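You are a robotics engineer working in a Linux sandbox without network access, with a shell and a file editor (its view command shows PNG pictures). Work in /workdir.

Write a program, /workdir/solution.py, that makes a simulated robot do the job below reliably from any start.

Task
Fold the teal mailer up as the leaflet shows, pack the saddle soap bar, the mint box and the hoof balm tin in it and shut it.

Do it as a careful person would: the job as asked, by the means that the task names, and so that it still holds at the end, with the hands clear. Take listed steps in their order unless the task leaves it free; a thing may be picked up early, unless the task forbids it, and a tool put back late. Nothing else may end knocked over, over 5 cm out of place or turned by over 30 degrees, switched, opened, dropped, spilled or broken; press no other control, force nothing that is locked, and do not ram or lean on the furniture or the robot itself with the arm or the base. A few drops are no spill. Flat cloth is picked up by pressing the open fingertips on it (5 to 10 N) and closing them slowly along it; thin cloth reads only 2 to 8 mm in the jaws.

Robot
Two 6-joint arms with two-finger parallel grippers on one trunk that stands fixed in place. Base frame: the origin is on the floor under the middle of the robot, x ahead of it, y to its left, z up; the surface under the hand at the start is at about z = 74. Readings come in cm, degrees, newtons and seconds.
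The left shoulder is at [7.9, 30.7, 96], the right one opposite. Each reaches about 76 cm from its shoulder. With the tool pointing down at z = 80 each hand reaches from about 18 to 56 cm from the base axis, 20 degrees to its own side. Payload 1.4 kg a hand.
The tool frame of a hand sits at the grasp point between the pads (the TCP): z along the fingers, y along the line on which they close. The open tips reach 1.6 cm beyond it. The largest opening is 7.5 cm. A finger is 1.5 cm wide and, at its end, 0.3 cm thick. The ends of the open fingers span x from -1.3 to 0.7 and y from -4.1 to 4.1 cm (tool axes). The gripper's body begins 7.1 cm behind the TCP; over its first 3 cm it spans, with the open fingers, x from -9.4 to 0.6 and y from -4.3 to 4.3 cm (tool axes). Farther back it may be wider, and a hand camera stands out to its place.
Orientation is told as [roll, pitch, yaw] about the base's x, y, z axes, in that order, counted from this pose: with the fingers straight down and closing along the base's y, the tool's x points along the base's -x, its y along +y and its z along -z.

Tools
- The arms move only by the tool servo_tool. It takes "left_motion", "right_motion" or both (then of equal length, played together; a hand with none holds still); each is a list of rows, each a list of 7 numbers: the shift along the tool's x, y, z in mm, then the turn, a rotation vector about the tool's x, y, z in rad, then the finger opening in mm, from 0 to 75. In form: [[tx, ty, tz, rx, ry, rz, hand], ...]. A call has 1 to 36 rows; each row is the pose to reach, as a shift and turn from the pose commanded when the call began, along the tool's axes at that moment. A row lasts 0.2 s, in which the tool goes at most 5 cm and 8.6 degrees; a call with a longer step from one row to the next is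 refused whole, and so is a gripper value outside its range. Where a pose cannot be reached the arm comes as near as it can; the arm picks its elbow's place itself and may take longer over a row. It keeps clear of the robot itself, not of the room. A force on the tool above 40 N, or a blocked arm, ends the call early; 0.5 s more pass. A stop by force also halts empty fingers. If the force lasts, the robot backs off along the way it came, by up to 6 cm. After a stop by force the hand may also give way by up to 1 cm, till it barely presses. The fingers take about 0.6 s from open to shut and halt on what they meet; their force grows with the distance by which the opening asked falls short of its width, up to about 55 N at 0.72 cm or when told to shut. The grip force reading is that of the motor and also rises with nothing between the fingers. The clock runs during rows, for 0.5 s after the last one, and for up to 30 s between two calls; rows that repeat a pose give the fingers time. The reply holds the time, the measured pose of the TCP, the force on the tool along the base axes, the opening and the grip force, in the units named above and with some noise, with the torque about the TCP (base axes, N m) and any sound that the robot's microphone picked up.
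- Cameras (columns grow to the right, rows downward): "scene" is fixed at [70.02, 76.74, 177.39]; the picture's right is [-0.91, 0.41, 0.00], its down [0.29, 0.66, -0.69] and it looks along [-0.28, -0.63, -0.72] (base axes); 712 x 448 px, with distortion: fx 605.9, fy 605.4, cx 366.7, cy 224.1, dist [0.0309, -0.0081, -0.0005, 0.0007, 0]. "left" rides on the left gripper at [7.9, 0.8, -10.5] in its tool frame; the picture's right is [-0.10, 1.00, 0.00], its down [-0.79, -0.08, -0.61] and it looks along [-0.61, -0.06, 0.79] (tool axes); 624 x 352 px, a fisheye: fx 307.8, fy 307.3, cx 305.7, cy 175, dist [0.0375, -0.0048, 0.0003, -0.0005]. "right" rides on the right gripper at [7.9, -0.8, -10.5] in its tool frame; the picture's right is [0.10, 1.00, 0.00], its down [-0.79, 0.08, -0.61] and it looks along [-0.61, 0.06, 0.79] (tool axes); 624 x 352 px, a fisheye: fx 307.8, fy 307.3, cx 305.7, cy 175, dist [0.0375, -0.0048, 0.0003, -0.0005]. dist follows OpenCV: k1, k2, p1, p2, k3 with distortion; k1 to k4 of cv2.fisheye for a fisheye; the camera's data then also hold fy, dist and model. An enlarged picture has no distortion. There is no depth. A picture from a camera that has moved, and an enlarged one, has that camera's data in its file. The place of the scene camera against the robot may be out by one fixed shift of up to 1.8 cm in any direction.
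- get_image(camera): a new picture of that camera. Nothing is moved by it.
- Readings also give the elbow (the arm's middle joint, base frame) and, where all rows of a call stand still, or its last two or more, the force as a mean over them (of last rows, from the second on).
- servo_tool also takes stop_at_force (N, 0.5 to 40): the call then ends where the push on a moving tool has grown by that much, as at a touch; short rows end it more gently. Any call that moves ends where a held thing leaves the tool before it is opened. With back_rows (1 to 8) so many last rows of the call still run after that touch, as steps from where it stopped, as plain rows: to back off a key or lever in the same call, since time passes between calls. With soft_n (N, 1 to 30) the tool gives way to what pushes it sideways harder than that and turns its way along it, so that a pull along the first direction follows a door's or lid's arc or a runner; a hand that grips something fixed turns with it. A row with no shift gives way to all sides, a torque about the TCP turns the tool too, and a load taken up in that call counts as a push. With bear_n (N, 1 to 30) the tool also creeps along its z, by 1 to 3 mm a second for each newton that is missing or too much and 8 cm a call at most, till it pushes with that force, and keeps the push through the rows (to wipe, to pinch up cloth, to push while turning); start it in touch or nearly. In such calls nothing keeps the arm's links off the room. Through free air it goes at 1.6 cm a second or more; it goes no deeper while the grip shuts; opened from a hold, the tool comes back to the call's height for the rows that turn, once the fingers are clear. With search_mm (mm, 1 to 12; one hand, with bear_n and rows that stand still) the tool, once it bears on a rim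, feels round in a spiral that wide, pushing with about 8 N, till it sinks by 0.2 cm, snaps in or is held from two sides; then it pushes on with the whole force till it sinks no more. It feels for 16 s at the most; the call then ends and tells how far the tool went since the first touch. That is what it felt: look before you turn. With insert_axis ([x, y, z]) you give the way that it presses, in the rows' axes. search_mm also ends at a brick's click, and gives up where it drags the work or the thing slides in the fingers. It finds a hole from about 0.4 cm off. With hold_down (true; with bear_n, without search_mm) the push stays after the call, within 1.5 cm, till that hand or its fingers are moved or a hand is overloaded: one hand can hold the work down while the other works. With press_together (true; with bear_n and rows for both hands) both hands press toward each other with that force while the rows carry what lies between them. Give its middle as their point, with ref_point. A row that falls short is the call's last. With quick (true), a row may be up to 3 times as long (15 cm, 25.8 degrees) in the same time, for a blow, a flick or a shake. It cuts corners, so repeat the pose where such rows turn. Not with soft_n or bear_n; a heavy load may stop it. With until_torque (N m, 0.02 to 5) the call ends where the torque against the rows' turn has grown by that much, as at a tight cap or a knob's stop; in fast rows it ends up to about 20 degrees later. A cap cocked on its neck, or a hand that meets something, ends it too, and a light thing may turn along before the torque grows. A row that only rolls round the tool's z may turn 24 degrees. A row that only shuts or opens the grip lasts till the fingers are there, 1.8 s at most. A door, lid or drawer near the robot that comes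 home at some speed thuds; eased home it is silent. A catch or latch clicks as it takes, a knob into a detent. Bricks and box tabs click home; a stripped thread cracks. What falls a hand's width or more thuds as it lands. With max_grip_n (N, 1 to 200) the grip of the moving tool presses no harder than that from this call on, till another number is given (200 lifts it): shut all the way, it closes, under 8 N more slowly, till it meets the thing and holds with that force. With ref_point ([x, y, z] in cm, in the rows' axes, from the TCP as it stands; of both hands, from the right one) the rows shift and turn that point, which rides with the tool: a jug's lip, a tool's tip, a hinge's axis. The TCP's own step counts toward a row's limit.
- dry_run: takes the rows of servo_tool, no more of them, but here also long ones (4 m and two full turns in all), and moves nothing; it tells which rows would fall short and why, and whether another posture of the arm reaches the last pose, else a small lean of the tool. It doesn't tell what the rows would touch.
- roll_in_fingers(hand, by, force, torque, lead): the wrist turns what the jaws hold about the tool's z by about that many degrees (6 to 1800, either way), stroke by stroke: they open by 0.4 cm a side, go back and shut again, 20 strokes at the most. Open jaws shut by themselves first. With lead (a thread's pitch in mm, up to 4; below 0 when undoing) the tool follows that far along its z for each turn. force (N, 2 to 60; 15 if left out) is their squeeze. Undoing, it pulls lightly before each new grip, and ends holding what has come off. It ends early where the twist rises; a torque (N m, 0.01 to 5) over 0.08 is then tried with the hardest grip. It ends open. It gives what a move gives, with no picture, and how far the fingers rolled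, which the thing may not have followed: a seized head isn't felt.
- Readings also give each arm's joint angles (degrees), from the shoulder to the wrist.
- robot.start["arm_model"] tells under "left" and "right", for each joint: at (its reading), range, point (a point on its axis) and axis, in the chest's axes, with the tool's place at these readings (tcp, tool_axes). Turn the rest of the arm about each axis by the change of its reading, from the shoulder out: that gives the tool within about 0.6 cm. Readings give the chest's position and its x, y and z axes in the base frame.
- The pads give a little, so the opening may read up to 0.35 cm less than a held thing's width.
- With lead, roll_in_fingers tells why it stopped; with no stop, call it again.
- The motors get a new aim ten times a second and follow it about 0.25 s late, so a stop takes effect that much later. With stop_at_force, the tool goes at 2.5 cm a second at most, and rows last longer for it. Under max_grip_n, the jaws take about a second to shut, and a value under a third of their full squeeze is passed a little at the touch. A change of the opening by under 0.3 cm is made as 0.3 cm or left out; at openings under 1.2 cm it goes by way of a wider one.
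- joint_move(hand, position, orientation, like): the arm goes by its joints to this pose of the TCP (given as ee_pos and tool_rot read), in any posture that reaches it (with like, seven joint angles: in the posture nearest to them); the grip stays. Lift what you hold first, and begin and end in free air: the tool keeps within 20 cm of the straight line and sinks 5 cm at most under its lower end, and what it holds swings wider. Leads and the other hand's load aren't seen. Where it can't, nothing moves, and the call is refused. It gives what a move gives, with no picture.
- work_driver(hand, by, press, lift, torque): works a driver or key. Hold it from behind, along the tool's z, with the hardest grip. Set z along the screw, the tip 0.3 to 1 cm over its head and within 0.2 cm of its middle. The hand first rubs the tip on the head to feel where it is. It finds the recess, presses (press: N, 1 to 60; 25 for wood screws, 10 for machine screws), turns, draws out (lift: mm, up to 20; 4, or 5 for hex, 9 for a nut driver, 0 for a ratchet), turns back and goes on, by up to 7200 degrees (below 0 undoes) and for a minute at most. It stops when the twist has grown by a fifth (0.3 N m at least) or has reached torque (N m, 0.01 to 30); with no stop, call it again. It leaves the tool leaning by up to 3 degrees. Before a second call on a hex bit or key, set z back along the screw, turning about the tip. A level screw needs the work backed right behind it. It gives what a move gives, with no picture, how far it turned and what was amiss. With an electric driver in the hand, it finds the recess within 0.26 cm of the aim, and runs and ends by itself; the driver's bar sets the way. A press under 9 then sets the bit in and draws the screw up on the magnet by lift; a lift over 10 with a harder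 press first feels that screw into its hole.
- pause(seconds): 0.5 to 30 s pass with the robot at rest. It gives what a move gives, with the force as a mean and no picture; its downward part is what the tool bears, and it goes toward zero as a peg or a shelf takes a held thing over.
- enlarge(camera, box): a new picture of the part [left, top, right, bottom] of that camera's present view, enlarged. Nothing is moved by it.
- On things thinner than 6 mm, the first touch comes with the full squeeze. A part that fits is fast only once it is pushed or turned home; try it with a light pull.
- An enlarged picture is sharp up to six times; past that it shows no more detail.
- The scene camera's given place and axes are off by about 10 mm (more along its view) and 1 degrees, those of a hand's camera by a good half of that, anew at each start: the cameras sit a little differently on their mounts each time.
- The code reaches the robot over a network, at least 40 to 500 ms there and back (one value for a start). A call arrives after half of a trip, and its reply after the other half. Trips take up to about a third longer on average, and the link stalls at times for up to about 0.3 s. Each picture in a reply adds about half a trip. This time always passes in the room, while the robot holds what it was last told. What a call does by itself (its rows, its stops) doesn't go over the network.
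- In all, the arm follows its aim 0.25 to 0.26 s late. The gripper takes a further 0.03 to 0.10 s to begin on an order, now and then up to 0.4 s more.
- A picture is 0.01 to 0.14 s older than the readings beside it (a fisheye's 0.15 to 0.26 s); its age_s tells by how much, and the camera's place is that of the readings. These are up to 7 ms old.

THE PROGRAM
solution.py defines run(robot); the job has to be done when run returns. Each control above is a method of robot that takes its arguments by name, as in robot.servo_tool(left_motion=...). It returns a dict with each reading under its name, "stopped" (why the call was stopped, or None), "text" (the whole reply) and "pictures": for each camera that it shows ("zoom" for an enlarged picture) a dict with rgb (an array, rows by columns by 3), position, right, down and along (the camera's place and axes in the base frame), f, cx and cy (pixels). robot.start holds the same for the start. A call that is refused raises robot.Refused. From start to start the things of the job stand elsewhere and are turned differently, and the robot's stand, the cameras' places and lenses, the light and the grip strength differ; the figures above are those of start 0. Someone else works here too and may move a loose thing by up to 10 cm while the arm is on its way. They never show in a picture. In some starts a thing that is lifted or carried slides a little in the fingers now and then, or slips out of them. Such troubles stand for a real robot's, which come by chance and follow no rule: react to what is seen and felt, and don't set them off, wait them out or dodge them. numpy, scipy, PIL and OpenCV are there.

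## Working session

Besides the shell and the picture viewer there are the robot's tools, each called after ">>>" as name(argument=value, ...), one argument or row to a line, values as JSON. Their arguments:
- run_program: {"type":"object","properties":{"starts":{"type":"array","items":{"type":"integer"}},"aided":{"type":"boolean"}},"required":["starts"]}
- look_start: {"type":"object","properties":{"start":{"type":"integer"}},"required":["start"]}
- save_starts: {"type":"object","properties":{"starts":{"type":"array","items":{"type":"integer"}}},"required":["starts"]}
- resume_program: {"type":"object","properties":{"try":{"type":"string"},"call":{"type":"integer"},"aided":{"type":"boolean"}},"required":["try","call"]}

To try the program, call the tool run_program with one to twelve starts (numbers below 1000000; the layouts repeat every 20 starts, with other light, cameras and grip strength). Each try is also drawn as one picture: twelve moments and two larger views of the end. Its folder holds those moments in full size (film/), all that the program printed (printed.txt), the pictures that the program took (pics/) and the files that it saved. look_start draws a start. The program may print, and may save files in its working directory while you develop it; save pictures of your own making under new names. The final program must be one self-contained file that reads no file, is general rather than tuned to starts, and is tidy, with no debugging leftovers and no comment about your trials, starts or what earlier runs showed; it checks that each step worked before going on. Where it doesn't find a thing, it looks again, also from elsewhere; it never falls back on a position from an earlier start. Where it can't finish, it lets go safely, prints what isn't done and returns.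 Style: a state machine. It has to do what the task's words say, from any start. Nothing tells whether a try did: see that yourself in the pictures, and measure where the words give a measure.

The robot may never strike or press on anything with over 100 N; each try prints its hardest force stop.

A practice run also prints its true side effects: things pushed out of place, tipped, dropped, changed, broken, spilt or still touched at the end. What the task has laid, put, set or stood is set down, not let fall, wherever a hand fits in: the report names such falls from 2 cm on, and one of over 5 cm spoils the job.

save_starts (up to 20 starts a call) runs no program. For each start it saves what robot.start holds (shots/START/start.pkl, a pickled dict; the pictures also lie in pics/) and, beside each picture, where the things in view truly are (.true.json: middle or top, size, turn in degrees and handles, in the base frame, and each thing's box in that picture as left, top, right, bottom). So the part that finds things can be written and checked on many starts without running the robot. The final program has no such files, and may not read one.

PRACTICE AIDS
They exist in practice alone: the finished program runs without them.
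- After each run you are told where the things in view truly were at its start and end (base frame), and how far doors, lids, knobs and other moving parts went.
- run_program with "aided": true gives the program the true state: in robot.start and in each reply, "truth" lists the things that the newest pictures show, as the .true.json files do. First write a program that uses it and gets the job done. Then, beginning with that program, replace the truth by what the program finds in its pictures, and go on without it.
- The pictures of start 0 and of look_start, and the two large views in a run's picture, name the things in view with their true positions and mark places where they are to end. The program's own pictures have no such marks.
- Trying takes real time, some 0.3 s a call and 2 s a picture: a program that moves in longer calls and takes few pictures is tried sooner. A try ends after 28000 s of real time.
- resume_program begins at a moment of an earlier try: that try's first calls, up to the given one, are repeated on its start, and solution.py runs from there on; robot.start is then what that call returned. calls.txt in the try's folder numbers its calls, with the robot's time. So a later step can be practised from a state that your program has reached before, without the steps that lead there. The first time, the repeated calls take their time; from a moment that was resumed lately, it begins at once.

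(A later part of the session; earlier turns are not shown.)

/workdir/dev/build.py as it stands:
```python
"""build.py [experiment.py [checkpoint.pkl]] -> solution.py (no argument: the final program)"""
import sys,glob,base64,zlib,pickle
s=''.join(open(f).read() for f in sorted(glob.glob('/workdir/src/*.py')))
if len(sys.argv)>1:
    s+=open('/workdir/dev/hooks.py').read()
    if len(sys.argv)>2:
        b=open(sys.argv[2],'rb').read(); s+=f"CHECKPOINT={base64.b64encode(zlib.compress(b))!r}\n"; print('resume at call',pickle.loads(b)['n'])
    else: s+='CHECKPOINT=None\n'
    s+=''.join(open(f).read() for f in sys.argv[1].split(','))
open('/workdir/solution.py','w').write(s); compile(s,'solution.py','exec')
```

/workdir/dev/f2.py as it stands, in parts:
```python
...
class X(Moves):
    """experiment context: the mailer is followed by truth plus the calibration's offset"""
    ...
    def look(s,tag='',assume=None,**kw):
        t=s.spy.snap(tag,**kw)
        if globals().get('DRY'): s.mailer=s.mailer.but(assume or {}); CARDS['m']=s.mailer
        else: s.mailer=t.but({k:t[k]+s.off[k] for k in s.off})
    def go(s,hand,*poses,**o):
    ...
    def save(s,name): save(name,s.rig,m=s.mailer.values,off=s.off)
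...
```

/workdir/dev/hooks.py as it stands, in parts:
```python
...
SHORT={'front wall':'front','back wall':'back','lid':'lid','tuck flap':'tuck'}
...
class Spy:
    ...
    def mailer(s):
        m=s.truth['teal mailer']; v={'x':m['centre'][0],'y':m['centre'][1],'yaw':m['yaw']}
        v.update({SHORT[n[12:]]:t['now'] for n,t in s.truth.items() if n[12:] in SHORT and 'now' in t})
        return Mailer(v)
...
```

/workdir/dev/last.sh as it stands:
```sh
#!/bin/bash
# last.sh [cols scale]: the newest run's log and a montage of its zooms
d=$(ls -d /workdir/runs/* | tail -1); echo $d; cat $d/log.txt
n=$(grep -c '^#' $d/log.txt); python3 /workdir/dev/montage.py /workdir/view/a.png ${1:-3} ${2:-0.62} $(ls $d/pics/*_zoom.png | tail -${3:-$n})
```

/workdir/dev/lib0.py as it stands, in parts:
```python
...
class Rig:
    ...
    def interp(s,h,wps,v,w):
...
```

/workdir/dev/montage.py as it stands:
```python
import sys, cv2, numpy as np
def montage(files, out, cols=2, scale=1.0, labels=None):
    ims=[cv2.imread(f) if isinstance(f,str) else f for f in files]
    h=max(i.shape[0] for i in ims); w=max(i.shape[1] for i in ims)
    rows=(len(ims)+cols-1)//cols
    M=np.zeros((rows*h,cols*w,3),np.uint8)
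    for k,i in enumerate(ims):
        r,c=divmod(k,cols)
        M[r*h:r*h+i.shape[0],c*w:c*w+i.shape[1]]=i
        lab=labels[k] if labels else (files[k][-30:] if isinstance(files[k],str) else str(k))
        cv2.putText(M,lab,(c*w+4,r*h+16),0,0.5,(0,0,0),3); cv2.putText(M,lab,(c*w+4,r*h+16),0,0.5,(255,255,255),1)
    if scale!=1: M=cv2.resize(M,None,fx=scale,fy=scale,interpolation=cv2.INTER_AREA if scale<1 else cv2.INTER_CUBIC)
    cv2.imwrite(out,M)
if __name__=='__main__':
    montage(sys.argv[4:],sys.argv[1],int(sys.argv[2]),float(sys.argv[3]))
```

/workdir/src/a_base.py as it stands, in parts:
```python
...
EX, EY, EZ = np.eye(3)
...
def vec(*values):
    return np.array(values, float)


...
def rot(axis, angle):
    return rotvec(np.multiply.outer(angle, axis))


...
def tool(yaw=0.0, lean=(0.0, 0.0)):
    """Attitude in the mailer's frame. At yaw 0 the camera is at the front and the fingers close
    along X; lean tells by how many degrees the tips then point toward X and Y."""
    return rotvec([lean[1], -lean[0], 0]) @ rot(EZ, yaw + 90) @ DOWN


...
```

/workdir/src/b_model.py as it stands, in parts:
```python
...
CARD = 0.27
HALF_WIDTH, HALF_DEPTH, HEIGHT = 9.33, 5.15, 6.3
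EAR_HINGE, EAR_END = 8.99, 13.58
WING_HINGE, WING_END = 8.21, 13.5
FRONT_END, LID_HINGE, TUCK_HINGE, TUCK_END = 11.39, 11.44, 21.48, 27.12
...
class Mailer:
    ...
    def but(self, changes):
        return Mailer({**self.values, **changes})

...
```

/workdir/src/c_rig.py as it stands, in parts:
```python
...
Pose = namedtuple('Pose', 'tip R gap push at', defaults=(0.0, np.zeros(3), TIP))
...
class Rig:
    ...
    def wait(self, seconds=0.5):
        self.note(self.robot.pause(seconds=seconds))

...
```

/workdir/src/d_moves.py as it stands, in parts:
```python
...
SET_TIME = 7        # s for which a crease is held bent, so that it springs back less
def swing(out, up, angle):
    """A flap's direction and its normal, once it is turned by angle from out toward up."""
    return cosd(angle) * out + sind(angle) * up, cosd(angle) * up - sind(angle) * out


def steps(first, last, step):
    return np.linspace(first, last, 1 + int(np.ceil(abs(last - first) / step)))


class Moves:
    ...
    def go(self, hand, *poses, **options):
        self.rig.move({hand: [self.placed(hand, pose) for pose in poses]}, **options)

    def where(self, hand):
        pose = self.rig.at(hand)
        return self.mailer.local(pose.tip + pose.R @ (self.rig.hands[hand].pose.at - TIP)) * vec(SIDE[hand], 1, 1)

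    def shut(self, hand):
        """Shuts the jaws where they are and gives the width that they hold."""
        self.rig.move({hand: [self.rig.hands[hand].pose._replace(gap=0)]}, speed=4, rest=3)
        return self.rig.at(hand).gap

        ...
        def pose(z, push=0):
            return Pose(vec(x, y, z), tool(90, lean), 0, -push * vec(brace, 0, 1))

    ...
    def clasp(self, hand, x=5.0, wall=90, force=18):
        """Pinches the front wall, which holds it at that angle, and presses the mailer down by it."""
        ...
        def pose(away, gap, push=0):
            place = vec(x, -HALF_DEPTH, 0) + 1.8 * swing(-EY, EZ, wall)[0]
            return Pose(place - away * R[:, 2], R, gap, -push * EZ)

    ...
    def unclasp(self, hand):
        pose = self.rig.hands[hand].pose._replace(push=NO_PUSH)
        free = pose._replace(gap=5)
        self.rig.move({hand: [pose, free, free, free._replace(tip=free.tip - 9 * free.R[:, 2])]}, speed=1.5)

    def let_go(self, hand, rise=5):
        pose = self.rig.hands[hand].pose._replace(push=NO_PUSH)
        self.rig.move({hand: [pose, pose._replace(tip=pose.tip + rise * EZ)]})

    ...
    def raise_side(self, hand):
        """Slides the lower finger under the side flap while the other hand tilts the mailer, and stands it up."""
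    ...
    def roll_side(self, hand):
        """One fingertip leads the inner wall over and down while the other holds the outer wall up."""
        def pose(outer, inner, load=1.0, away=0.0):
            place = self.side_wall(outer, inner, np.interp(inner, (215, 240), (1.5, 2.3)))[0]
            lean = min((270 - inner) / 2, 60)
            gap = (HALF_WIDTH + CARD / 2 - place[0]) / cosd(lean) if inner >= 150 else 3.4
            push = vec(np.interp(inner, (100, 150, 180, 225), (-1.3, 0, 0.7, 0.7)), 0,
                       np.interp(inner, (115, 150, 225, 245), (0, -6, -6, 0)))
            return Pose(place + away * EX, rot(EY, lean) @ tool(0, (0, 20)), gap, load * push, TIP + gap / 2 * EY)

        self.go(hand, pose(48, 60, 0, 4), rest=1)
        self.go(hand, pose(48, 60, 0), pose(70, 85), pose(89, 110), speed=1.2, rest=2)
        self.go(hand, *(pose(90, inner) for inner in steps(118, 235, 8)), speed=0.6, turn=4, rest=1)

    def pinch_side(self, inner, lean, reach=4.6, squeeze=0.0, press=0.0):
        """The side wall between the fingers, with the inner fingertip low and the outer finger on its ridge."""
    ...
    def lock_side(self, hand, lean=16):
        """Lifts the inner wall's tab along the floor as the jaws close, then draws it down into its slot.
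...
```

>>> resume_program(
  try="062_start7",
  call=165,
  aided=true,
)

```text
start 7: the program ran to its end; ended at 446 s after 32 calls; force stops 0; side effects: none; picture: runs/063_start7/film.png
truly, at the start (base frame, cm): teal mailer middle [38.3, -1.0, 74.1], turned -90.0 degrees; saddle soap bar middle [64.7, 21.2, 74.9], turned -48.0 degrees; teal mailer inside top [38.7, -1.0, 74.3], turned -90.0 degrees; mint box middle [52.5, 30.1, 74.8], turned 78.0 degrees; hoof balm tin middle [36.5, -51.7, 74.9], turned 162.0 degrees; teal mailer right front ear middle [30.0, -12.2, 74.1], turned to -0.0 degrees (shut 90.0, open 0.0); teal mailer right outer wall middle [38.2, -13.5, 74.1], turned to -0.0 degrees (shut 90.0, open 0.0); teal mailer right wall top middle [38.2, -17.0, 74.1], turned to -0.0 degrees (shut 90.0, open 0.0); teal mailer left front ear middle [30.2, 10.3, 74.1], turned to -0.0 degrees (shut 90.0, open 0.0); teal mailer front wall middle [30.0, -1.0, 74.1], turned to 0.0 degrees (shut 90.0, open 0.0); teal mailer right inner wall middle [38.2, -20.4, 74.1], turned to -0.0 degrees (shut 90.0, open 0.0); teal mailer left outer wall middle [38.3, 11.5, 74.1], turned to -0.0 degrees (shut 90.0, open 0.0); teal mailer left wall top middle [38.3, 15.0, 74.1], turned to -0.0 degrees (shut 90.0, open 0.0); teal mailer left inner wall middle [38.4, 18.4, 74.1], turned to -0.0 degrees (shut 90.0, open 0.0); teal mailer right back ear middle [46.4, -12.3, 74.1], turned to 0.0 degrees (shut 90.0, open 0.0); teal mailer left back ear middle [46.5, 10.2, 74.1], turned to 0.0 degrees (shut 90.0, open 0.0)
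truly, at the end (base frame, cm): teal mailer middle [39.6, -20.2, 74.1], turned -91.0 degrees; saddle soap bar middle [64.7, 21.2, 74.9], turned -48.0 degrees; teal mailer inside top [40.0, -20.2, 74.3], turned -91.0 degrees; mint box middle [52.5, 30.1, 74.8], turned 78.0 degrees; hoof balm tin middle [36.5, -51.7, 74.9], turned 162.0 degrees; teal mailer left inner wall middle [39.9, -4.6, 82.0], turned to 1.4 degrees (shut 90.0, open 0.0); teal mailer right wall top middle [39.5, -29.3, 80.5], turned to 81.1 degrees (shut 90.0, open 0.0); teal mailer front wall middle [34.5, -20.2, 77.3], turned to 90.1 degrees (shut 90.0, open 0.0); teal mailer left wall top middle [39.8, -6.7, 79.3], turned to 1.4 degrees (shut 90.0, open 0.0); teal mailer right inner wall middle [39.5, -28.9, 77.5], turned to 98.2 degrees (shut 90.0, open 0.0); teal mailer right outer wall middle [39.5, -29.6, 77.3], turned to 89.6 degrees (shut 90.0, open 0.0); teal mailer lid middle [48.3, -20.4, 84.1], turned to -42.3 degrees (shut 90.0, open 0.0); teal mailer back wall middle [44.8, -20.3, 77.3], turned to 88.9 degrees (shut 90.0, open 0.0); teal mailer right lid wing middle [47.8, -30.8, 84.4], turned to 11.9 degrees (shut 90.0, open 0.0); teal mailer left front ear middle [36.9, -11.4, 77.2], turned to 93.9 degrees (shut 90.0, open 0.0); teal mailer left outer wall middle [39.8, -8.9, 76.6], turned to 50.4 degrees (shut 90.0, open 0.0)
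truly, parts that move: teal mailer right front ear turns from 90 (shut) to 0 (open) degrees: -0 at the start, -0 to 96.9 on the way, 89.8 at the end; teal mailer right outer wall turns from 90 (shut) to 0 (open) degrees: -0 at the start, -0 to 90.5 on the way, 89.6 at the end; teal mailer right wall top turns from 90 (shut) to 0 (open) degrees: -0 at the start, -0 to 98.8 on the way, 81.1 at the end; teal mailer left front ear turns from 90 (shut) to 0 (open) degrees: -0 at the start, -0 to 97.2 on the way, 93.9 at the end; teal mailer front wall turns from 90 (shut) to 0 (open) degrees: 0 at the start, 0 to 90.2 on the way, 90.1 at the end; teal mailer right inner wall turns from 90 (shut) to 0 (open) degrees: -0 at the start, -0 to 107 on the way, 98.2 at the end; teal mailer left outer wall turns from 90 (shut) to 0 (open) degrees: -0 at the start, -0 to 90.6 on the way, 50.4 at the end; teal mailer left wall top turns from 90 (shut) to 0 (open) degrees: -0 at the start, -0 to 12.7 on the way, 1.4 at the end
```

```bash
cd /workdir && dev/last.sh 5 0.42
```

```text
/workdir/runs/063_start7
#166 t381  M(38.5,-0.5,-91) tilt0 front=90 back=88 lid=-40 lfe=89 lbe=95 lo=1 rfe=90 rbe~90 rw=12 ro=90 rt=80 ri=100 ? tuck
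#169 t391 free M(38.5,-0.5,-91) tilt0 front=90 back=88 lid=-40 lfe=85 lbe~95 lo=1 rfe=90 rbe~90 rw=12 ro=90 rt=80 ri=100 ? tuck
#176 t407 l[ 9.2 -0.4  9.2] e[ 0.1 -0.4 -0.4] g7.50/0 M(38.7,-0.5,-92) tilt0 front=90 back=88 lid~-40 lfe=90 lbe=95 lo=90 lt=5 li=4 rfe=90 rbe~90 rw~12 ro=90 rt=81 ri=100 ? lid,tuck
#178 t409 l[8.7 0.1 8.8] e[ 0.6  0.1 -0.5] g7.50/0 M(38.7,-0.5,-92) tilt0 front=90 back=88 lid~-40 lfe=93 lbe=95 lo=90 lt=13 li=8 rfe=90 rbe~90 rw~12 ro=90 rt=81 ri=100 ? lid,tuck
#180 t412  M(38.7,-0.5,-92) tilt0 front=90 back=88 lid~-40 lfe=93 lbe~95 lo=47 lt=1 li=1 rfe=90 rbe~90 rw=12 ro=90 rt=81 ri=100 ? lid,tuck
#183 t417 l[ 9.3 -0.1  8.4] e[ 0.3 -0.1 -0.2] g3.36/0 M(38.7,-0.5,-92) tilt0 front=90 back=88 lid~-40 lfe=93 lbe=95 lo=90 lt=7 li=4 rfe=90 rbe~90 rw~12 ro=90 rt=81 ri=99 ? lid,tuck
#185 t422 l[ 9.1 -1.2  3.2] e[ 1.8 -1.2 -1.6] g2.13/0 M(38.8,-0.9,-92) tilt0 front=90 back=88 lid~-40 lfe=97 lbe=97 lo=91 lt=6 li=4 rfe=90 rbe~90 rw=12 ro=90 rt=81 ri=99 ? lid,tuck
#188 t428  M(39.1,-8.0,-91) tilt0 front~90 back~88 lid~-40 lfe=94 lbe=95 lo=58 lt=2 li=2 rfe=90 rbe~90 rw=12 ro=90 rt=81 ri=98 ? front,back,lid,tuck
saved near call 188
#191 t436 l[10.  -0.4  1.2] e[ 0.4 -0.4 -0.9] g1.92/0 M(39.8,-19.9,-92) tilt0 front=90 back~88 lid=-42 lfe=94 lbe=95 lo=64 lt=2 li=2 rfe=90 rbe~90 rw~12 ro=90 rt=81 ri=98 ? back,tuck
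#193 t439 l[10.2 -1.   0.2] e[ 1.2 -1.  -1.6] g0.84/0 M(39.8,-19.9,-92) tilt0 front=90 back~88 lid=-42 lfe=94 lbe=95 lo=50 lt=1 li=1 rfe=90 rbe~90 rw~12 ro=90 rt=81 ri=98 ? back,tuck
False
#194 t439  M(39.8,-19.9,-92) tilt0 front=90 back~88 lid=-42 lfe=94 lbe=95 lo=50 lt=1 li=1 rfe=90 rbe~90 rw~12 ro=90 rt=81 ri=98 ? back,tuck
saved sides call 194
#197 t445  M(39.6,-20.2,-91) tilt0 front=90 back=89 lid=-42 lfe=94 lbe~95 lo~50 lt=1 li=1 rfe=90 rbe~90 rw=12 ro=90 rt=81 ri=98 ? tuck
saved box call 197
```

View /workdir/view/a.png

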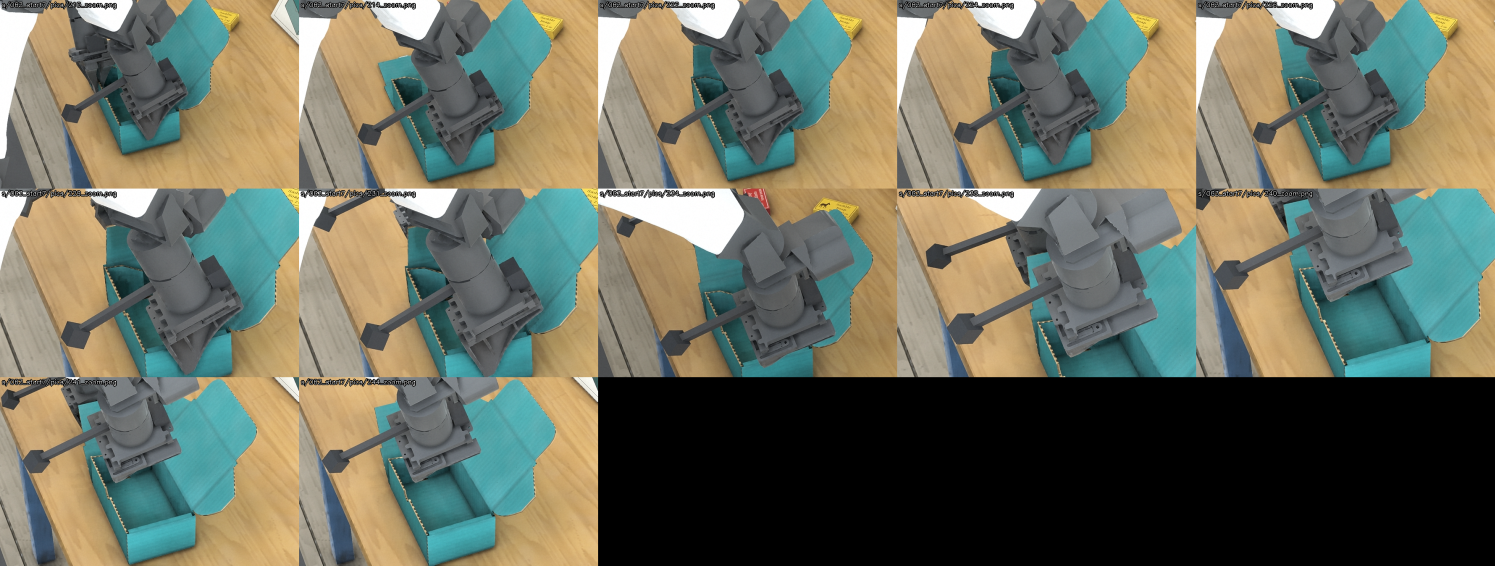

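```bash
cd /workdir && python3 - <<'E'
s=open('src/d_moves.py').read()
s=s.replace("""np.interp(inner, (215, 240), (1.5, 2.3)))[0]""","""np.interp(inner, (130, 170, 215, 240), (2.2, 1.5, 1.5, 2.3)))[0]""")
s=s.replace("""            push = vec(np.interp(inner, (100, 150, 180, 225), (-1.3, 0, 0.7, 0.7)), 0,
                       np.interp(inner, (115, 150, 225, 245), (0, -6, -6, 0)))""","""            push = vec(np.interp(inner, (85, 115, 150, 180), (-1.3, -3.3, -1.8, 0.7)), 0,
                       np.interp(inner, (100, 120, 155, 225, 245), (0, -1.7, -5.5, -6, 0)))""")
s=s.replace("""        self.go(hand, *(pose(90, inner) for inner in steps(118, 235, 8)), speed=0.6, turn=4, rest=1)
""","""        self.go(hand, *(pose(90, inner) for inner in steps(118, 235, 8)), speed=0.6, turn=4, rest=1)
        return self.where(hand)[0] < EAR_HINGE - 0.6
""")
open('src/d_moves.py','w').write(s)
E
cat > dev/g34.py <<'E'
@logged
def run(robot):
    x=X(robot); tr=dict(at=(-5,3,4),half=15); x.look()
    x.unclasp('left'); x.go('left',Pose(vec(22,-3,11),tool(0,(-45,15)),7.5))
    x.raise_side('left'); x.look('',{'left outer':47,'left top':5,'left inner':5},**tr); x.save('raised'); x.trace=dict(at=(-7,0,4),half=12)
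    assert x.roll_side('left'); x.unclasp('right'); x.go('right',Pose(vec(22,-3,14),tool(0,(-25,15)),5)); x.look('',**tr); x.save('near')
    print(x.lock_side('left')); x.trace=None; x.look('',{'left outer':90,'left top':90,'left inner':90},**tr)
    x.save('sides')
    x.unclasp('left'); x.go('left',Pose(vec(22,-3,14),tool(0,(-25,15)),5)); x.look('',**tr); x.save('box')
E
python3 dev/build.py dev/f2.py,dev/g34.py runs/062_start7/ck_pinched.pkl && CARDS='lid,tuck,right wing,left wing,back' python3 dev/dry.py
```

```text
resume at call 165
time 55
ok
```

>>> resume_program(
  try="062_start7",
  call=165,
  aided=true,
)

```text
start 7: the program ran to its end; ended at 444 s after 30 calls; force stops 0; side effects: none; picture: runs/064_start7/film.png
truly, at the start (base frame, cm): teal mailer middle [38.3, -1.0, 74.1], turned -90.0 degrees; saddle soap bar middle [64.7, 21.2, 74.9], turned -48.0 degrees; teal mailer inside top [38.7, -1.0, 74.3], turned -90.0 degrees; mint box middle [52.5, 30.1, 74.8], turned 78.0 degrees; hoof balm tin middle [36.5, -51.7, 74.9], turned 162.0 degrees; teal mailer right front ear middle [30.0, -12.2, 74.1], turned to -0.0 degrees (shut 90.0, open 0.0); teal mailer right outer wall middle [38.2, -13.5, 74.1], turned to -0.0 degrees (shut 90.0, open 0.0); teal mailer right wall top middle [38.2, -17.0, 74.1], turned to -0.0 degrees (shut 90.0, open 0.0); teal mailer left front ear middle [30.2, 10.3, 74.1], turned to -0.0 degrees (shut 90.0, open 0.0); teal mailer front wall middle [30.0, -1.0, 74.1], turned to 0.0 degrees (shut 90.0, open 0.0); teal mailer right inner wall middle [38.2, -20.4, 74.1], turned to -0.0 degrees (shut 90.0, open 0.0); teal mailer left outer wall middle [38.3, 11.5, 74.1], turned to -0.0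 degrees (shut 90.0, open 0.0); teal mailer left wall top middle [38.3, 15.0, 74.1], turned to -0.0 degrees (shut 90.0, open 0.0); teal mailer left inner wall middle [38.4, 18.4, 74.1], turned to -0.0 degrees (shut 90.0, open 0.0); teal mailer right back ear middle [46.4, -12.3, 74.1], turned to 0.0 degrees (shut 90.0, open 0.0); teal mailer left back ear middle [46.5, 10.2, 74.1], turned to 0.0 degrees (shut 90.0, open 0.0)
truly, at the end (base frame, cm): teal mailer middle [38.9, -0.9, 74.1], turned -94.0 degrees; saddle soap bar middle [64.7, 21.2, 74.9], turned -48.0 degrees; teal mailer inside top [39.3, -0.9, 74.3], turned -94.0 degrees; mint box middle [52.5, 30.1, 74.8], turned 78.0 degrees; hoof balm tin middle [36.5, -51.7, 74.9], turned 162.0 degrees; teal mailer right wall top middle [38.3, -9.9, 80.5], turned to 80.9 degrees (shut 90.0, open 0.0); teal mailer left wall top middle [39.5, 8.1, 80.5], turned to 77.4 degrees (shut 90.0, open 0.0); teal mailer right lid wing middle [46.5, -11.8, 84.5], turned to 11.9 degrees (shut 90.0, open 0.0); teal mailer left lid wing middle [48.2, 9.1, 84.2], turned to 0.3 degrees (shut 90.0, open 0.0); teal mailer right outer wall middle [38.3, -10.2, 77.3], turned to 89.6 degrees (shut 90.0, open 0.0); teal mailer left outer wall middle [39.5, 8.4, 77.3], turned to 89.7 degrees (shut 90.0, open 0.0); teal mailer left front ear middle [36.6, 8.3, 77.2], turned to 89.5 degrees (shut 90.0, open 0.0); teal mailer right inner wall middle [38.4, -9.5, 77.5], turned to 98.4 degrees (shut 90.0, open 0.0); teal mailer left inner wall middle [39.4, 7.7, 77.5], turned to 101.8 degrees (shut 90.0, open 0.0); teal mailer right back ear middle [41.3, -10.1, 77.2], turned to 89.4 degrees (shut 90.0, open 0.0); teal mailer left back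 ear middle [42.4, 7.9, 77.2], turned to 89.5 degrees (shut 90.0, open 0.0)
truly, parts that move: teal mailer right front ear turns from 90 (shut) to 0 (open) degrees: -0 at the start, -0 to 89.5 on the way, 89.5 at the end; teal mailer right outer wall turns from 90 (shut) to 0 (open) degrees: -0 at the start, -0 to 90 on the way, 89.6 at the end; teal mailer right wall top turns from 90 (shut) to 0 (open) degrees: -0 at the start, -0 to 81 on the way, 80.9 at the end; teal mailer left front ear turns from 90 (shut) to 0 (open) degrees: -0 at the start, -0 to 93.2 on the way, 89.5 at the end; teal mailer front wall turns from 90 (shut) to 0 (open) degrees: 0 at the start, 0 to 90.2 on the way, 90 at the end; teal mailer right inner wall turns from 90 (shut) to 0 (open) degrees: -0 at the start, -0 to 99.9 on the way, 98.4 at the end; teal mailer left outer wall turns from 90 (shut) to 0 (open) degrees: -0 at the start, -0 to 90.5 on the way, 89.7 at the end; teal mailer left wall top turns from 90 (shut) to 0 (open) degrees: -0 at the start, -0 to 99 on the way, 77.4 at the end
```

```bash
cd /workdir && dev/last.sh 5 0.42
```

```text
/workdir/runs/064_start7
#166 t381  M(38.5,-0.5,-91) tilt0 front=90 back=88 lid~-38 lfe=89 lbe=95 lo=1 rfe=90 rbe=90 rw=12 ro=90 rt=80 ri=100 ? lid,tuck
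#177 t411  M(38.7,-0.5,-92) tilt0 front=90 back=88 lid~-38 lfe~89 lbe~95 lo=46 lt=1 li=1 rfe=90 rbe=90 rw=12 ro=90 rt=81 ri=100 ? lid,tuck
saved raised call 177
#180 t416 l[ 8.8 -0.3  9.1] e[ 0.  -0.3 -0.1] g3.36/0 M(38.7,-0.5,-92) tilt0 front=90 back~88 lid~-38 lfe=92 lbe=95 lo=90 lt=11 li=8 rfe=90 rbe=90 rw~12 ro=90 rt=81 ri=99 ? back,lid,tuck
#182 t421 l[ 7.4 -0.3  4.9] e[ 0.1 -0.3  0.2] g2.13/2 M(38.7,-0.5,-92) tilt0 front=90 back~88 lid~-38 lfe=93 lbe=94 lo=90 lt=99 li=49 rfe=90 rbe=90 rw~12 ro=90 rt=81 ri=99 ? back,lid,tuck
#185 t427  M(38.7,-0.5,-92) tilt0 front=90 back=88 lid=-40 lfe=92 lbe=92 lo=90 lt=99 li=52 rfe~90 rbe~90 rw=12 ro~90 rt=81 ri=98 ? tuck
saved near call 185
   ! 187 stopped in row 8 (left hand): the held thing left the tool; the commanded pose is now the measured one ['stopped in row 8 (left hand): the held thing left the tool; the commanded pose is now the measured one']
#189 t434 l[8.5 0.5 2.9] e[-1.   0.5  0.8] g1.92/4 M(38.9,-1.0,-94) tilt0 front=90 back=88 lid=-41 lfe=92 lbe=91 lo=90 lt=69 li=108 rfe~90 rbe~90 rw=12 ro~90 rt=81 ri=98 ? tuck
#191 t437 l[8.3 0.4 2.4] e[-0.7  0.4  0.6] g0.90/15 M(38.9,-1.0,-94) tilt1 front=90 back=89 lid=-41 lfe=90 lbe=90 lo=90 lt=75 li=105 rfe~90 rbe~90 rw=12 ro~90 rt=81 ri=98 ? tuck
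False
#192 t437  M(38.9,-1.0,-94) tilt1 front=90 back=89 lid=-41 lfe=90 lbe=90 lo=90 lt=75 li=105 rfe~90 rbe~90 rw=12 ro~90 rt=81 ri=98 ? tuck
saved sides call 192
#195 t444  M(38.9,-0.9,-94) tilt0 front~90 back~89 lid~-41 lfe=90 lbe=90 lo=90 lt=77 li=102 rfe=90 rbe=89 rw=12 ro=90 rt=81 ri=98 ? front,back,lid,tuck
saved box call 195
```

View /workdir/view/a.png

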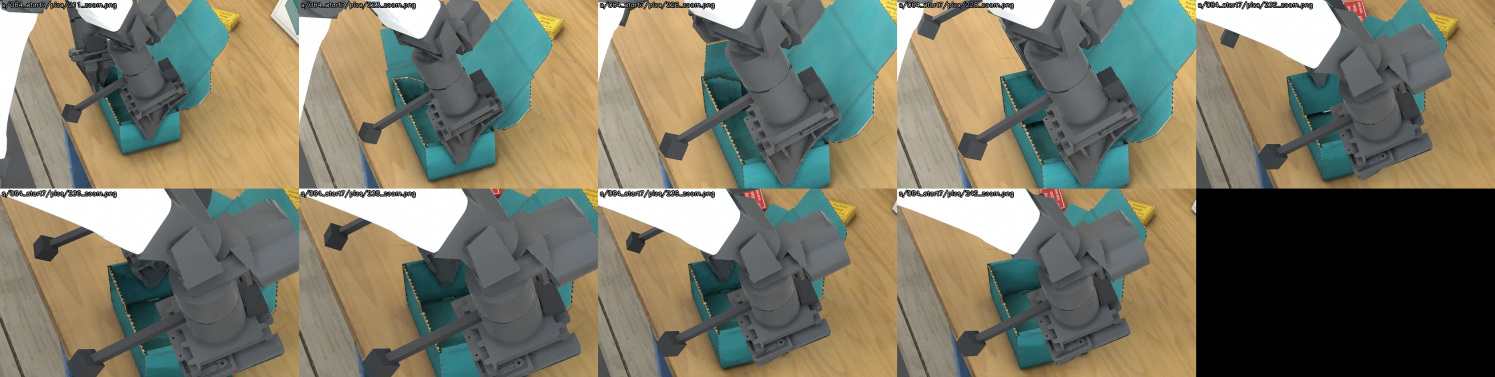

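```bash
cd /workdir
cat >> src/d_moves.py <<'E'

    def press_ridge(self, hand, force=22):
        """Presses a rolled side wall down from above, so that its tab clicks home."""
        def pose(z, gap=0, push=0):
            return Pose(vec(EAR_HINGE - 0.15, 0, z), tool(0, (0, 10)), gap, -push * EZ)

        self.go(hand, pose(9), rest=1)
        self.go(hand, pose(7.2), pose(6.6), pose(6.6, push=force), speed=0.8, rest=3)
        self.go(hand, pose(6.6), pose(10), speed=1.5)

    def on_lid(self, x, reach, ahead=0.0):
        """The point at reach from the lid's hinge and so far ahead of its inner face."""
        up, inward = swing(EY, EZ, self.mailer['back'] + self.mailer['lid'])
        hinge = vec(x, HALF_DEPTH, CARD / 2) + HEIGHT * swing(EY, EZ, self.mailer['back'])[0]
        return hinge + reach * up + ahead * inward

    def lid_turn(self, more=0.0):
        """The turn from an upright lid to the lid as it leans."""
        return rot(EX, self.mailer['back'] + self.mailer['lid'] - 90 + more)

    def clasp_lid(self, hand):
        """Pinches the open lid from the side, across its wing."""
        R = self.lid_turn() @ tool(90, (-68, 0))

        def pose(away, gap):
            return Pose(self.on_lid(6.6, 5.5) - away * R[:, 2], R, gap)

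        self.go(hand, pose(10, 5.5))
        self.go(hand, pose(0, 5.5), pose(0, 2), speed=1.2)
        return self.shut(hand)

    def fold_tuck(self, hand, peak=165):
        """Circles the tuck flap's hinge with the fingertip while the other hand holds the lid."""
        hinge, slope = self.on_lid(5.3, TUCK_HINGE - LID_HINGE), self.mailer['back'] + self.mailer['lid']

        def pose(angle, push=0.0, away=0.0):
            along, normal = swing(EY, EZ, slope + angle)
            R = self.lid_turn(0.45 * max(angle, 0)) @ tool(0, (np.interp(angle, (60, 160), (-72, -52)), 0))
            return Pose(hinge + 3.9 * along - np.interp(angle, (90, 160), (0.75, 0.4)) * normal - away * R[:, 2], R, 0,
                        push * normal)

        rest = min(self.mailer['tuck'], 60)
        self.go(hand, pose(rest - 25, away=9))
        self.go(hand, pose(rest - 25), speed=1.5, rest=1)
        self.go(hand, *(pose(angle, 3.7) for angle in steps(rest - 5, peak, 10)), speed=0.8)
        self.rig.wait(SET_TIME)
        self.go(hand, *map(pose, steps(peak - 5, 70, 20)), pose(70, 0, 10), speed=1.5)

    def fold_wing(self, hand, peak=160, give=0.0):
        """Circles the wing's hinge with the fingertip; give tells by how many degrees the lid yields to that."""
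        def pose(angle, push=0.0, away=0.0):
            turn = self.lid_turn(give * np.interp(angle, (-10, 30, 70, 160), (0, 1, 1, -0.5)))
            along, normal = swing(EX, -turn[:, 1], angle)
            R = turn @ rot(EZ, -np.interp(angle, (40, 130), (0, 40))) @ tool(0, (-72, 0))
            place = self.on_lid(WING_HINGE, 0) + 5.5 * turn[:, 2] + 4 * along - 0.6 * normal
            return Pose(place - away * R[:, 2], R, 0, push * normal)

        rest = min(self.mailer[f'{hand} wing'], 50)
        self.go(hand, pose(rest - 30, away=7))
        self.go(hand, pose(rest - 30), speed=1.5, rest=1)
        self.go(hand, *(pose(angle, 2.1) for angle in steps(rest - 10, peak, 10)), speed=0.8)
        self.rig.wait(SET_TIME / 2)
        self.go(hand, *map(pose, steps(peak - 10, 65, 20)), pose(65, 0, 8), speed=1.5)
E
cat > dev/g35.py <<'E'
SIDELINE=Pose(vec(24,4,13),tool(45,(-50,0)),0)
@logged
def run(robot):
    x=X(robot); tr=dict(at=(0,7,9),half=15); x.look()
    x.go('left',Pose(vec(12,0,12),tool(0,(0,10)),0)); x.press_ridge('left'); x.look('pressed',**tr)
    x.go('left',Pose(vec(22,0,14),tool(30,(-40,0)),0)); print(x.clasp_lid('left')); x.look('held',**tr); x.save('lid_held')
    x.trace=tr; x.fold_tuck('right'); x.look('tuck',{'tuck':97},**tr)
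    x.fold_wing('right'); x.look('wing',{'right wing':93},**tr); x.trace=None
    x.go('right',Pose(vec(16,-5,14),tool(60,(-30,0)),5)); x.clasp('right',4.2); x.unclasp('left'); x.look('swap',**tr); x.save('swap')
    x.go('left',Pose(vec(26,10,13),tool(30,(-65,0)),0))
    x.trace=tr; x.fold_wing('left',give=15); x.look('wing',{'left wing':93},**tr); x.save('flaps')
E
python3 dev/build.py dev/f2.py,dev/g35.py runs/064_start7/ck_box.pkl && CARDS='lid,tuck,right wing,left wing,back,right top,left top,right outer,left outer' python3 dev/dry.py; cat /tmp/dry/log.txt | tail -5
```

```text
resume at call 195
time 13
sol.Setback: a pose is out of reach
    return play0(rig,steps,**o)
  File "solution.py", line 529, in play
    raise Setback('a pose is out of reach')
sol.Setback: a pose is out of reach
clasp_lid:898 reach -39.4@8/9 l [  1.  86.  14. 127.  24. -95.]
```

```bash
cd /workdir && python3 - <<'E'
s=open('src/d_moves.py').read()
i=s.index("    def clasp_lid(self, hand):")
s=s[:i]+'''    def hold_ridge(self, hand, force=12):
        """Steadies the mailer with the fingertips on a side wall."""
        def pose(z, push=0):
            return Pose(vec(EAR_HINGE, -2, z), tool(90, (-28, 15)), 0, -push * EZ)

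        self.go(hand, pose(10))
        self.go(hand, pose(7.6), pose(6.8), pose(6.8, force), speed=1.2, rest=1)

    def clasp_lid(self, hand, slope=80):
        """Takes the open lid between the fingers from the side, stands it up to slope and pinches it."""
        def pose(angle, gap, ahead=0.0, push=0.0, away=0.0):
            R = rot(EX, max(angle, slope) - 90) @ tool(90, (-66, 0))
            along, normal = swing(EY, EZ, angle)
            return Pose(self.on_lid(6.6, 0) + 5.2 * along + ahead * normal - away * R[:, 2], R, gap, push * normal)

        start = min(self.mailer['back'] + self.mailer['lid'], slope)
        self.go(hand, pose(start, 7.5, away=10))
        self.go(hand, pose(start, 7.5), speed=1.5)
        self.go(hand, *(pose(angle, 4, 1.8, 2.5) for angle in steps(start, slope + 18, 8)), pose(slope, 2), speed=1)
        self.mailer = self.mailer.but({'lid': slope - self.mailer['back']})
        return self.shut(hand)

    def fold_tuck(self, hand, peak=165):
        """Circles the tuck flap's hinge with the fingertip while the other hand holds the lid."""
        hinge, slope = self.on_lid(5.3, TUCK_HINGE - LID_HINGE), self.mailer['back'] + self.mailer['lid']

        def pose(angle, push=0.0, away=0.0):
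            along, normal = swing(EY, EZ, slope + angle)
            R = rot(EX, np.interp(angle, (0, 160), (0, 55))) @ tool(0, (np.interp(angle, (60, 160), (-68, -55)), 0))
            place = hinge + 3.9 * along - np.interp(angle, (90, 160), (0.75, 0.4)) * normal
            return Pose(place - away * R[:, 2], R, 0, push * normal)

        rest = min(self.mailer['tuck'], 60)
        self.go(hand, pose(rest - 30, away=7))
        self.go(hand, pose(rest - 30), speed=1.5, rest=1)
        self.go(hand, *(pose(angle, 3.7) for angle in steps(rest - 5, peak, 10)), speed=0.8)
        self.rig.wait(SET_TIME)
        self.go(hand, *map(pose, steps(peak - 5, 70, 20)), pose(70, 0, 11), speed=1.5)

    def clasp_tuck(self, hand):
        """Pinches the folded tuck flap from the front."""
        slope = self.mailer['back'] + self.mailer['lid'] + self.mailer['tuck']
        R = rot(EX, slope - 90) @ tool(90, (-52, 0))

        def pose(away, gap):
            place = self.on_lid(2.0, TUCK_HINGE - LID_HINGE) + 2.8 * swing(EY, EZ, slope)[0]
            return Pose(place - away * R[:, 2], R, gap)

        self.go(hand, pose(7.5, 4.5))
        self.go(hand, pose(0, 4.5), pose(0, 2), speed=1.2)
        return self.shut(hand)

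    def fold_wing(self, hand, peak=160):
        """Circles the wing's hinge with the fingertip while the other hand holds the lid."""
        turn = self.lid_turn()

        def pose(angle, push=0.0, away=0.0):
            along, normal = swing(EX, -turn[:, 1], angle)
            R = rot(turn[:, 2], -np.interp(angle, (40, 130), (0, 42))) @ tool(0, (-72, 0))
            place = self.on_lid(WING_HINGE, 5.4) + 4 * along - 0.65 * normal
            return Pose(place - away * R[:, 2], R, 0, push * normal)

        rest = min(self.mailer[f'{hand} wing'], 50)
        self.go(hand, pose(rest - 30, away=7))
        self.go(hand, pose(rest - 30), speed=1.5, rest=1)
        self.go(hand, *(pose(angle, 2.1) for angle in steps(rest - 10, peak, 10)), speed=0.8)
        self.rig.wait(SET_TIME / 2)
        self.go(hand, *map(pose, steps(peak - 10, 65, 20)), pose(65, 0, 8), speed=1.5)
'''
open('src/d_moves.py','w').write(s)
E
cat > dev/g35.py <<'E'
@logged
def run(robot):
    x=X(robot); tr=dict(at=(0,5,10),half=15); x.look()
    x.go('left',Pose(vec(12,0,12),tool(0,(0,10)),0)); x.press_ridge('left'); x.look('pressed',**tr)
    x.hold_ridge('left'); x.go('right',Pose(vec(24,3,15),tool(45,(-45,0)),7.5)); print(x.clasp_lid('right')); x.let_go('left'); x.look('held',**tr); x.save('lid_held')
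    x.go('left',Pose(vec(20,2,20),tool(30,(-55,0)),0))
    x.trace=tr; x.fold_tuck('left'); x.look('tuck',{'tuck':97},**tr)
    x.fold_wing('left'); x.look('wing',{'left wing':93},**tr); x.trace=None
    print(x.clasp_tuck('left')); x.look('tuck held',**tr); x.unclasp('right'); x.look('swap',**tr); x.save('swap')
    x.go('right',Pose(vec(24,9,15),tool(45,(-66,0)),0))
    x.trace=tr; x.fold_wing('right'); x.look('wing',{'right wing':93},**tr); x.unclasp('left'); x.look('free',**tr); x.save('flaps')
E
python3 dev/build.py dev/f2.py,dev/g35.py runs/064_start7/ck_box.pkl && CARDS='lid,tuck,right wing,left wing,back,right top,left top,right outer,left outer' python3 dev/dry.py; cat /tmp/dry/log.txt | tail -3
```

```text
resume at call 195
time 72
sol.Setback: a pose is out of reach
    raise Setback('a pose is out of reach')
sol.Setback: a pose is out of reach
clasp_lid:909 card 0.1@1/15 rfinger/right wing
fold_tuck:924 reach 6.7@6/7 l [ 3. 58. 47. 76. 22. -1.]
fold_wing:954 reach 0.0@4/5 l [ -5.  70.  45.  88.  20. -25.]
fold_wing:955 reach 7.0@0/6 l [ -3.  68.  51.  81.  19. -20.]
clasp_tuck:939 reach -22.9@34/35 l [  28.   39.  164. -111.   62.  -89.]
```

```bash
cd /workdir && python3 - <<'E'
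s=open('src/d_moves.py').read()
s=s.replace("R = rot(EX, np.interp(angle, (0, 160), (0, 55))) @ tool(0, (np.interp(angle, (60, 160), (-68, -55)), 0))","R = rot(EX, np.interp(angle, (0, 160), (15, 55))) @ tool(0, (np.interp(angle, (60, 160), (-68, -55)), 0))")
s=s.replace("R = rot(turn[:, 2], -np.interp(angle, (40, 130), (0, 42))) @ tool(0, (-72, 0))","R = rot(turn[:, 2], -np.interp(angle, (40, 130), (8, 42))) @ tool(0, (-72, 0))")
s=s.replace("R = rot(EX, slope - 90) @ tool(90, (-52, 0))","R = rot(EX, min(slope, 160) - 90) @ tool(90, (-60, 0))")
s=s.replace("self.on_lid(2.0, TUCK_HINGE - LID_HINGE) + 2.8 *","self.on_lid(1.0, TUCK_HINGE - LID_HINGE) + 3.0 *")
open('src/d_moves.py','w').write(s)
E
python3 dev/build.py dev/f2.py,dev/g35.py runs/064_start7/ck_box.pkl && CARDS='lid,tuck,right wing,left wing,back,right top,left top,right outer,left outer' python3 dev/dry.py; cat /tmp/dry/log.txt | tail -3
```

```text
resume at call 195
time 107
ok
#239 t104 wing M(38.9,-0.9,-94) tilt0 front~90 back~89 lid~-41 lfe~90 lbe~90 lo~90 lt~77 li~102 rfe~90 rbe~89 rw~12 ro~90 rt~81 ri~98 ? front,back,lid,tuck
#241 t107 free M(38.9,-0.9,-94) tilt0 front~90 back~89 lid~-41 lfe~90 lbe~90 lo~90 lt~77 li~102 rfe~90 rbe~89 rw~12 ro~90 rt~81 ri~98 ? front,back,lid,tuck
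saved flaps call 241clasp_lid:909 card 0.1@1/15 rfinger/right wing
clasp_tuck:940 card 0.2@8/9 lfinger/tuck
shut:620 card 0.3@0/4 lfinger/tuck
unclasp:655 card 0.1@0/10 rfinger/right wing
run:1052 reach 4.5@7/8 r [-14.  51.  68.  83.  26. -69.]
fold_wing:954 reach 7.3@0/10 r [-14.  51.  70.  81.  25. -63.]
unclasp:655 card 0.3@0/10 lfinger/tuck
```

```bash
cd /workdir && python3 - <<'E'
s=open('dev/f2.py').read()
s=s.replace("else: s.mailer=t.but({k:t[k]+s.off[k] for k in s.off})","else: s.mailer=s.mailer.but({**(assume or {}),**{SHORT[n[12:]]:t[SHORT[n[12:]]] for n in s.spy.new if n[12:] in SHORT},**{k:t[k]+s.off[k] for k in s.off}})")
open('dev/f2.py','w').write(s)
s=open('dev/g35.py').read()
s=s.replace("Pose(vec(24,9,15),tool(45,(-66,0)),0)","Pose(vec(24,7,15),tool(45,(-66,10)),0)")
open('dev/g35.py','w').write(s)
E
python3 dev/build.py dev/f2.py,dev/g35.py runs/064_start7/ck_box.pkl && CARDS='lid,tuck,right wing,left wing,back,right top,left top,right outer,left outer' python3 dev/dry.py
```

```text
resume at call 195
time 107
okclasp_lid:909 card 0.1@1/15 rfinger/right wing
clasp_tuck:940 card 0.2@8/9 lfinger/tuck
shut:620 card 0.3@0/4 lfinger/tuck
unclasp:655 card 0.1@0/10 rfinger/right wing
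unclasp:655 card 0.3@0/10 lfinger/tuck
```

>>> resume_program(
  try="064_start7",
  call=195,
  aided=true,
)

```text
start 7: the program ran to its end; ended at 475 s after 13 calls; force stops 1, the hardest at 40 N; side effects: prize box lid is still touched; prize box right dust is still touched; picture: runs/065_start7/film.png
truly, at the start (base frame, cm): teal mailer middle [38.3, -1.0, 74.1], turned -90.0 degrees; saddle soap bar middle [64.7, 21.2, 74.9], turned -48.0 degrees; teal mailer inside top [38.7, -1.0, 74.3], turned -90.0 degrees; mint box middle [52.5, 30.1, 74.8], turned 78.0 degrees; hoof balm tin middle [36.5, -51.7, 74.9], turned 162.0 degrees; teal mailer right front ear middle [30.0, -12.2, 74.1], turned to -0.0 degrees (shut 90.0, open 0.0); teal mailer right outer wall middle [38.2, -13.5, 74.1], turned to -0.0 degrees (shut 90.0, open 0.0); teal mailer right wall top middle [38.2, -17.0, 74.1], turned to -0.0 degrees (shut 90.0, open 0.0); teal mailer left front ear middle [30.2, 10.3, 74.1], turned to -0.0 degrees (shut 90.0, open 0.0); teal mailer front wall middle [30.0, -1.0, 74.1], turned to 0.0 degrees (shut 90.0, open 0.0); teal mailer right inner wall middle [38.2, -20.4, 74.1], turned to -0.0 degrees (shut 90.0, open 0.0); teal mailer left outer wall middle [38.3, 11.5, 74.1], turned to -0.0 degrees (shut 90.0, open 0.0); teal mailer left wall top middle [38.3, 15.0, 74.1], turned to -0.0 degrees (shut 90.0, open 0.0); teal mailer left inner wall middle [38.4, 18.4, 74.1], turned to -0.0 degrees (shut 90.0, open 0.0); teal mailer right back ear middle [46.4, -12.3, 74.1], turned to 0.0 degrees (shut 90.0, open 0.0); teal mailer left back ear middle [46.5, 10.2, 74.1], turned to 0.0 degrees (shut 90.0, open 0.0)
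truly, at the end (base frame, cm): teal mailer middle [38.1, -1.7, 74.2], turned -93.0 degrees; saddle soap bar middle [64.7, 21.2, 74.9], turned -48.0 degrees; teal mailer inside top [38.5, -1.7, 74.3], turned -93.0 degrees; mint box middle [52.5, 30.1, 74.8], turned 78.0 degrees; hoof balm tin middle [36.5, -51.7, 74.9], turned 162.0 degrees; teal mailer left wall top middle [38.6, 7.3, 80.4], turned to 93.8 degrees (shut 90.0, open 0.0); teal mailer right lid wing middle [43.5, -12.5, 85.4], turned to 4.3 degrees (shut 90.0, open 0.0); teal mailer left outer wall middle [38.6, 7.6, 77.3], turned to 89.6 degrees (shut 90.0, open 0.0); teal mailer left front ear middle [35.7, 7.4, 77.2], turned to 90.0 degrees (shut 90.0, open 0.0); teal mailer left inner wall middle [38.6, 6.9, 77.3], turned to 85.6 degrees (shut 90.0, open 0.0); teal mailer left back ear middle [41.5, 7.1, 77.2], turned to 90.0 degrees (shut 90.0, open 0.0); teal mailer lid middle [44.2, -2.0, 85.4], turned to -10.9 degrees (shut 90.0, open 0.0); teal mailer left lid wing middle [44.8, 8.5, 85.3], turned to 0.3 degrees (shut 90.0, open 0.0); teal mailer right wall top middle [37.6, -10.7, 80.5], turned to 81.0 degrees (shut 90.0, open 0.0); teal mailer tuck flap middle [45.6, -2.1, 93.0], turned to 1.2 degrees (shut 90.0, open 0.0); teal mailer right back ear middle [40.5, -10.9, 77.2], turned to 89.5 degrees (shut 90.0, open 0.0)
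truly, parts that move: teal mailer right front ear turns from 90 (shut) to 0 (open) degrees: -0 at the start, -0 to 89.5 on the way, 89.5 at the end; teal mailer right outer wall turns from 90 (shut) to 0 (open) degrees: -0 at the start, -0 to 90 on the way, 89.6 at the end; teal mailer right wall top turns from 90 (shut) to 0 (open) degrees: -0 at the start, -0 to 81 on the way, 81 at the end; teal mailer left front ear turns from 90 (shut) to 0 (open) degrees: -0 at the start, -0 to 93.2 on the way, 90 at the end; teal mailer front wall turns from 90 (shut) to 0 (open) degrees: 0 at the start, 0 to 90.2 on the way, 90 at the end; teal mailer right inner wall turns from 90 (shut) to 0 (open) degrees: -0 at the start, -0 to 99.9 on the way, 98.4 at the end; teal mailer left outer wall turns from 90 (shut) to 0 (open) degrees: -0 at the start, -0 to 90.5 on the way, 89.6 at the end; teal mailer left wall top turns from 90 (shut) to 0 (open) degrees: -0 at the start, -0 to 99 on the way, 93.8 at the end
```

```bash
cd /workdir && dev/last.sh 4 0.52
```

```text
/workdir/runs/065_start7
#196 t444  M(38.9,-0.9,-94) tilt0 front~90 back~89 lid~-41 lfe=90 lbe=90 lo=90 lt=77 li=102 rfe=90 rbe=89 rw=12 ro=90 rt=81 ri=98 ? front,back,lid,tuck
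   ! 199 None ['heard: click']
#201 t455 pressed M(38.9,-0.9,-94) tilt0 front=90 back=89 lid=-41 lfe=90 lbe=89 lo=90 lt=95 li=84 rfe~90 rbe~89 rw=12 ro~90 rt=81 ri~98 ? 
   ! 208 stopped in row 1 (left hand): the force on the tool passed its limit at 40 N (the readings are from after the stop); the commanded pose is now the measured one []
               ~~~~~~~~~~~^^^^^^^^^
  File "solution.py", line 911, in clasp_lid
    return self.shut(hand)
           ~~~~~~~~~^^^^^^
  File "solution.py", line 620, in shut
    self.rig.move({hand: [self.rig.hands[hand].pose._replace(gap=0)]}, speed=4, rest=3)
    ~~~~~~~~~~~~~^^^^^^^^^^^^^^^^^^^^^^^^^^^^^^^^^^^^^^^^^^^^^^^^^^^^^^^^^^^^^^^^^^^^^^
  File "solution.py", line 525, in move
    self.play({hand: poses + poses[-1:] * rest for hand, poses in steps.items()}, **options)
    ~~~~~~~~~^^^^^^^^^^^^^^^^^^^^^^^^^^^^^^^^^^^^^^^^^^^^^^^^^^^^^^^^^^^^^^^^^^^^^^^^^^^^^^^
  File "solution.py", line 533, in play
    aims = self.send(aims, options)
  File "solution.py", line 561, in send
    raise Setback(trouble)
<run_path>.Setback: stopped in row 1 (left hand): the force on the tool passed its limit at 40 N (the readings are from after the stop); the commanded pose is now the measured one
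```

View /workdir/view/a.png

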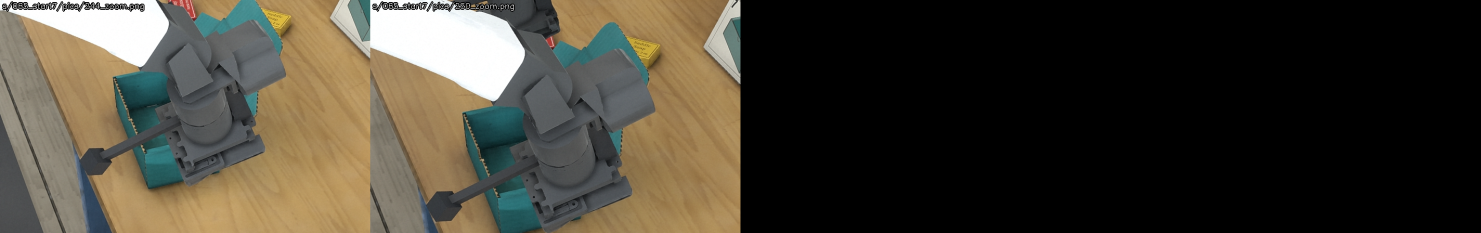

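```bash
cd /workdir && tail -8 runs/065_start7/calls.txt | cut -c1-400; ls runs/065_start7/film
```

```text
201 455.0 s enlarge
202 459.8 s servo_tool
203 462.5 s servo_tool
204 465.1 s servo_tool
205 467.7 s servo_tool
206 469.9 s servo_tool
207 473.7 s servo_tool
208 474.8 s servo_tool
00_381s.png
01_381s.png
02_401s.png
03_401s.png
04_425s.png
05_425s.png
06_448s.png
07_448s.png
08_474s.png
09_474s.png
10_475s.png
11_475s.png
```

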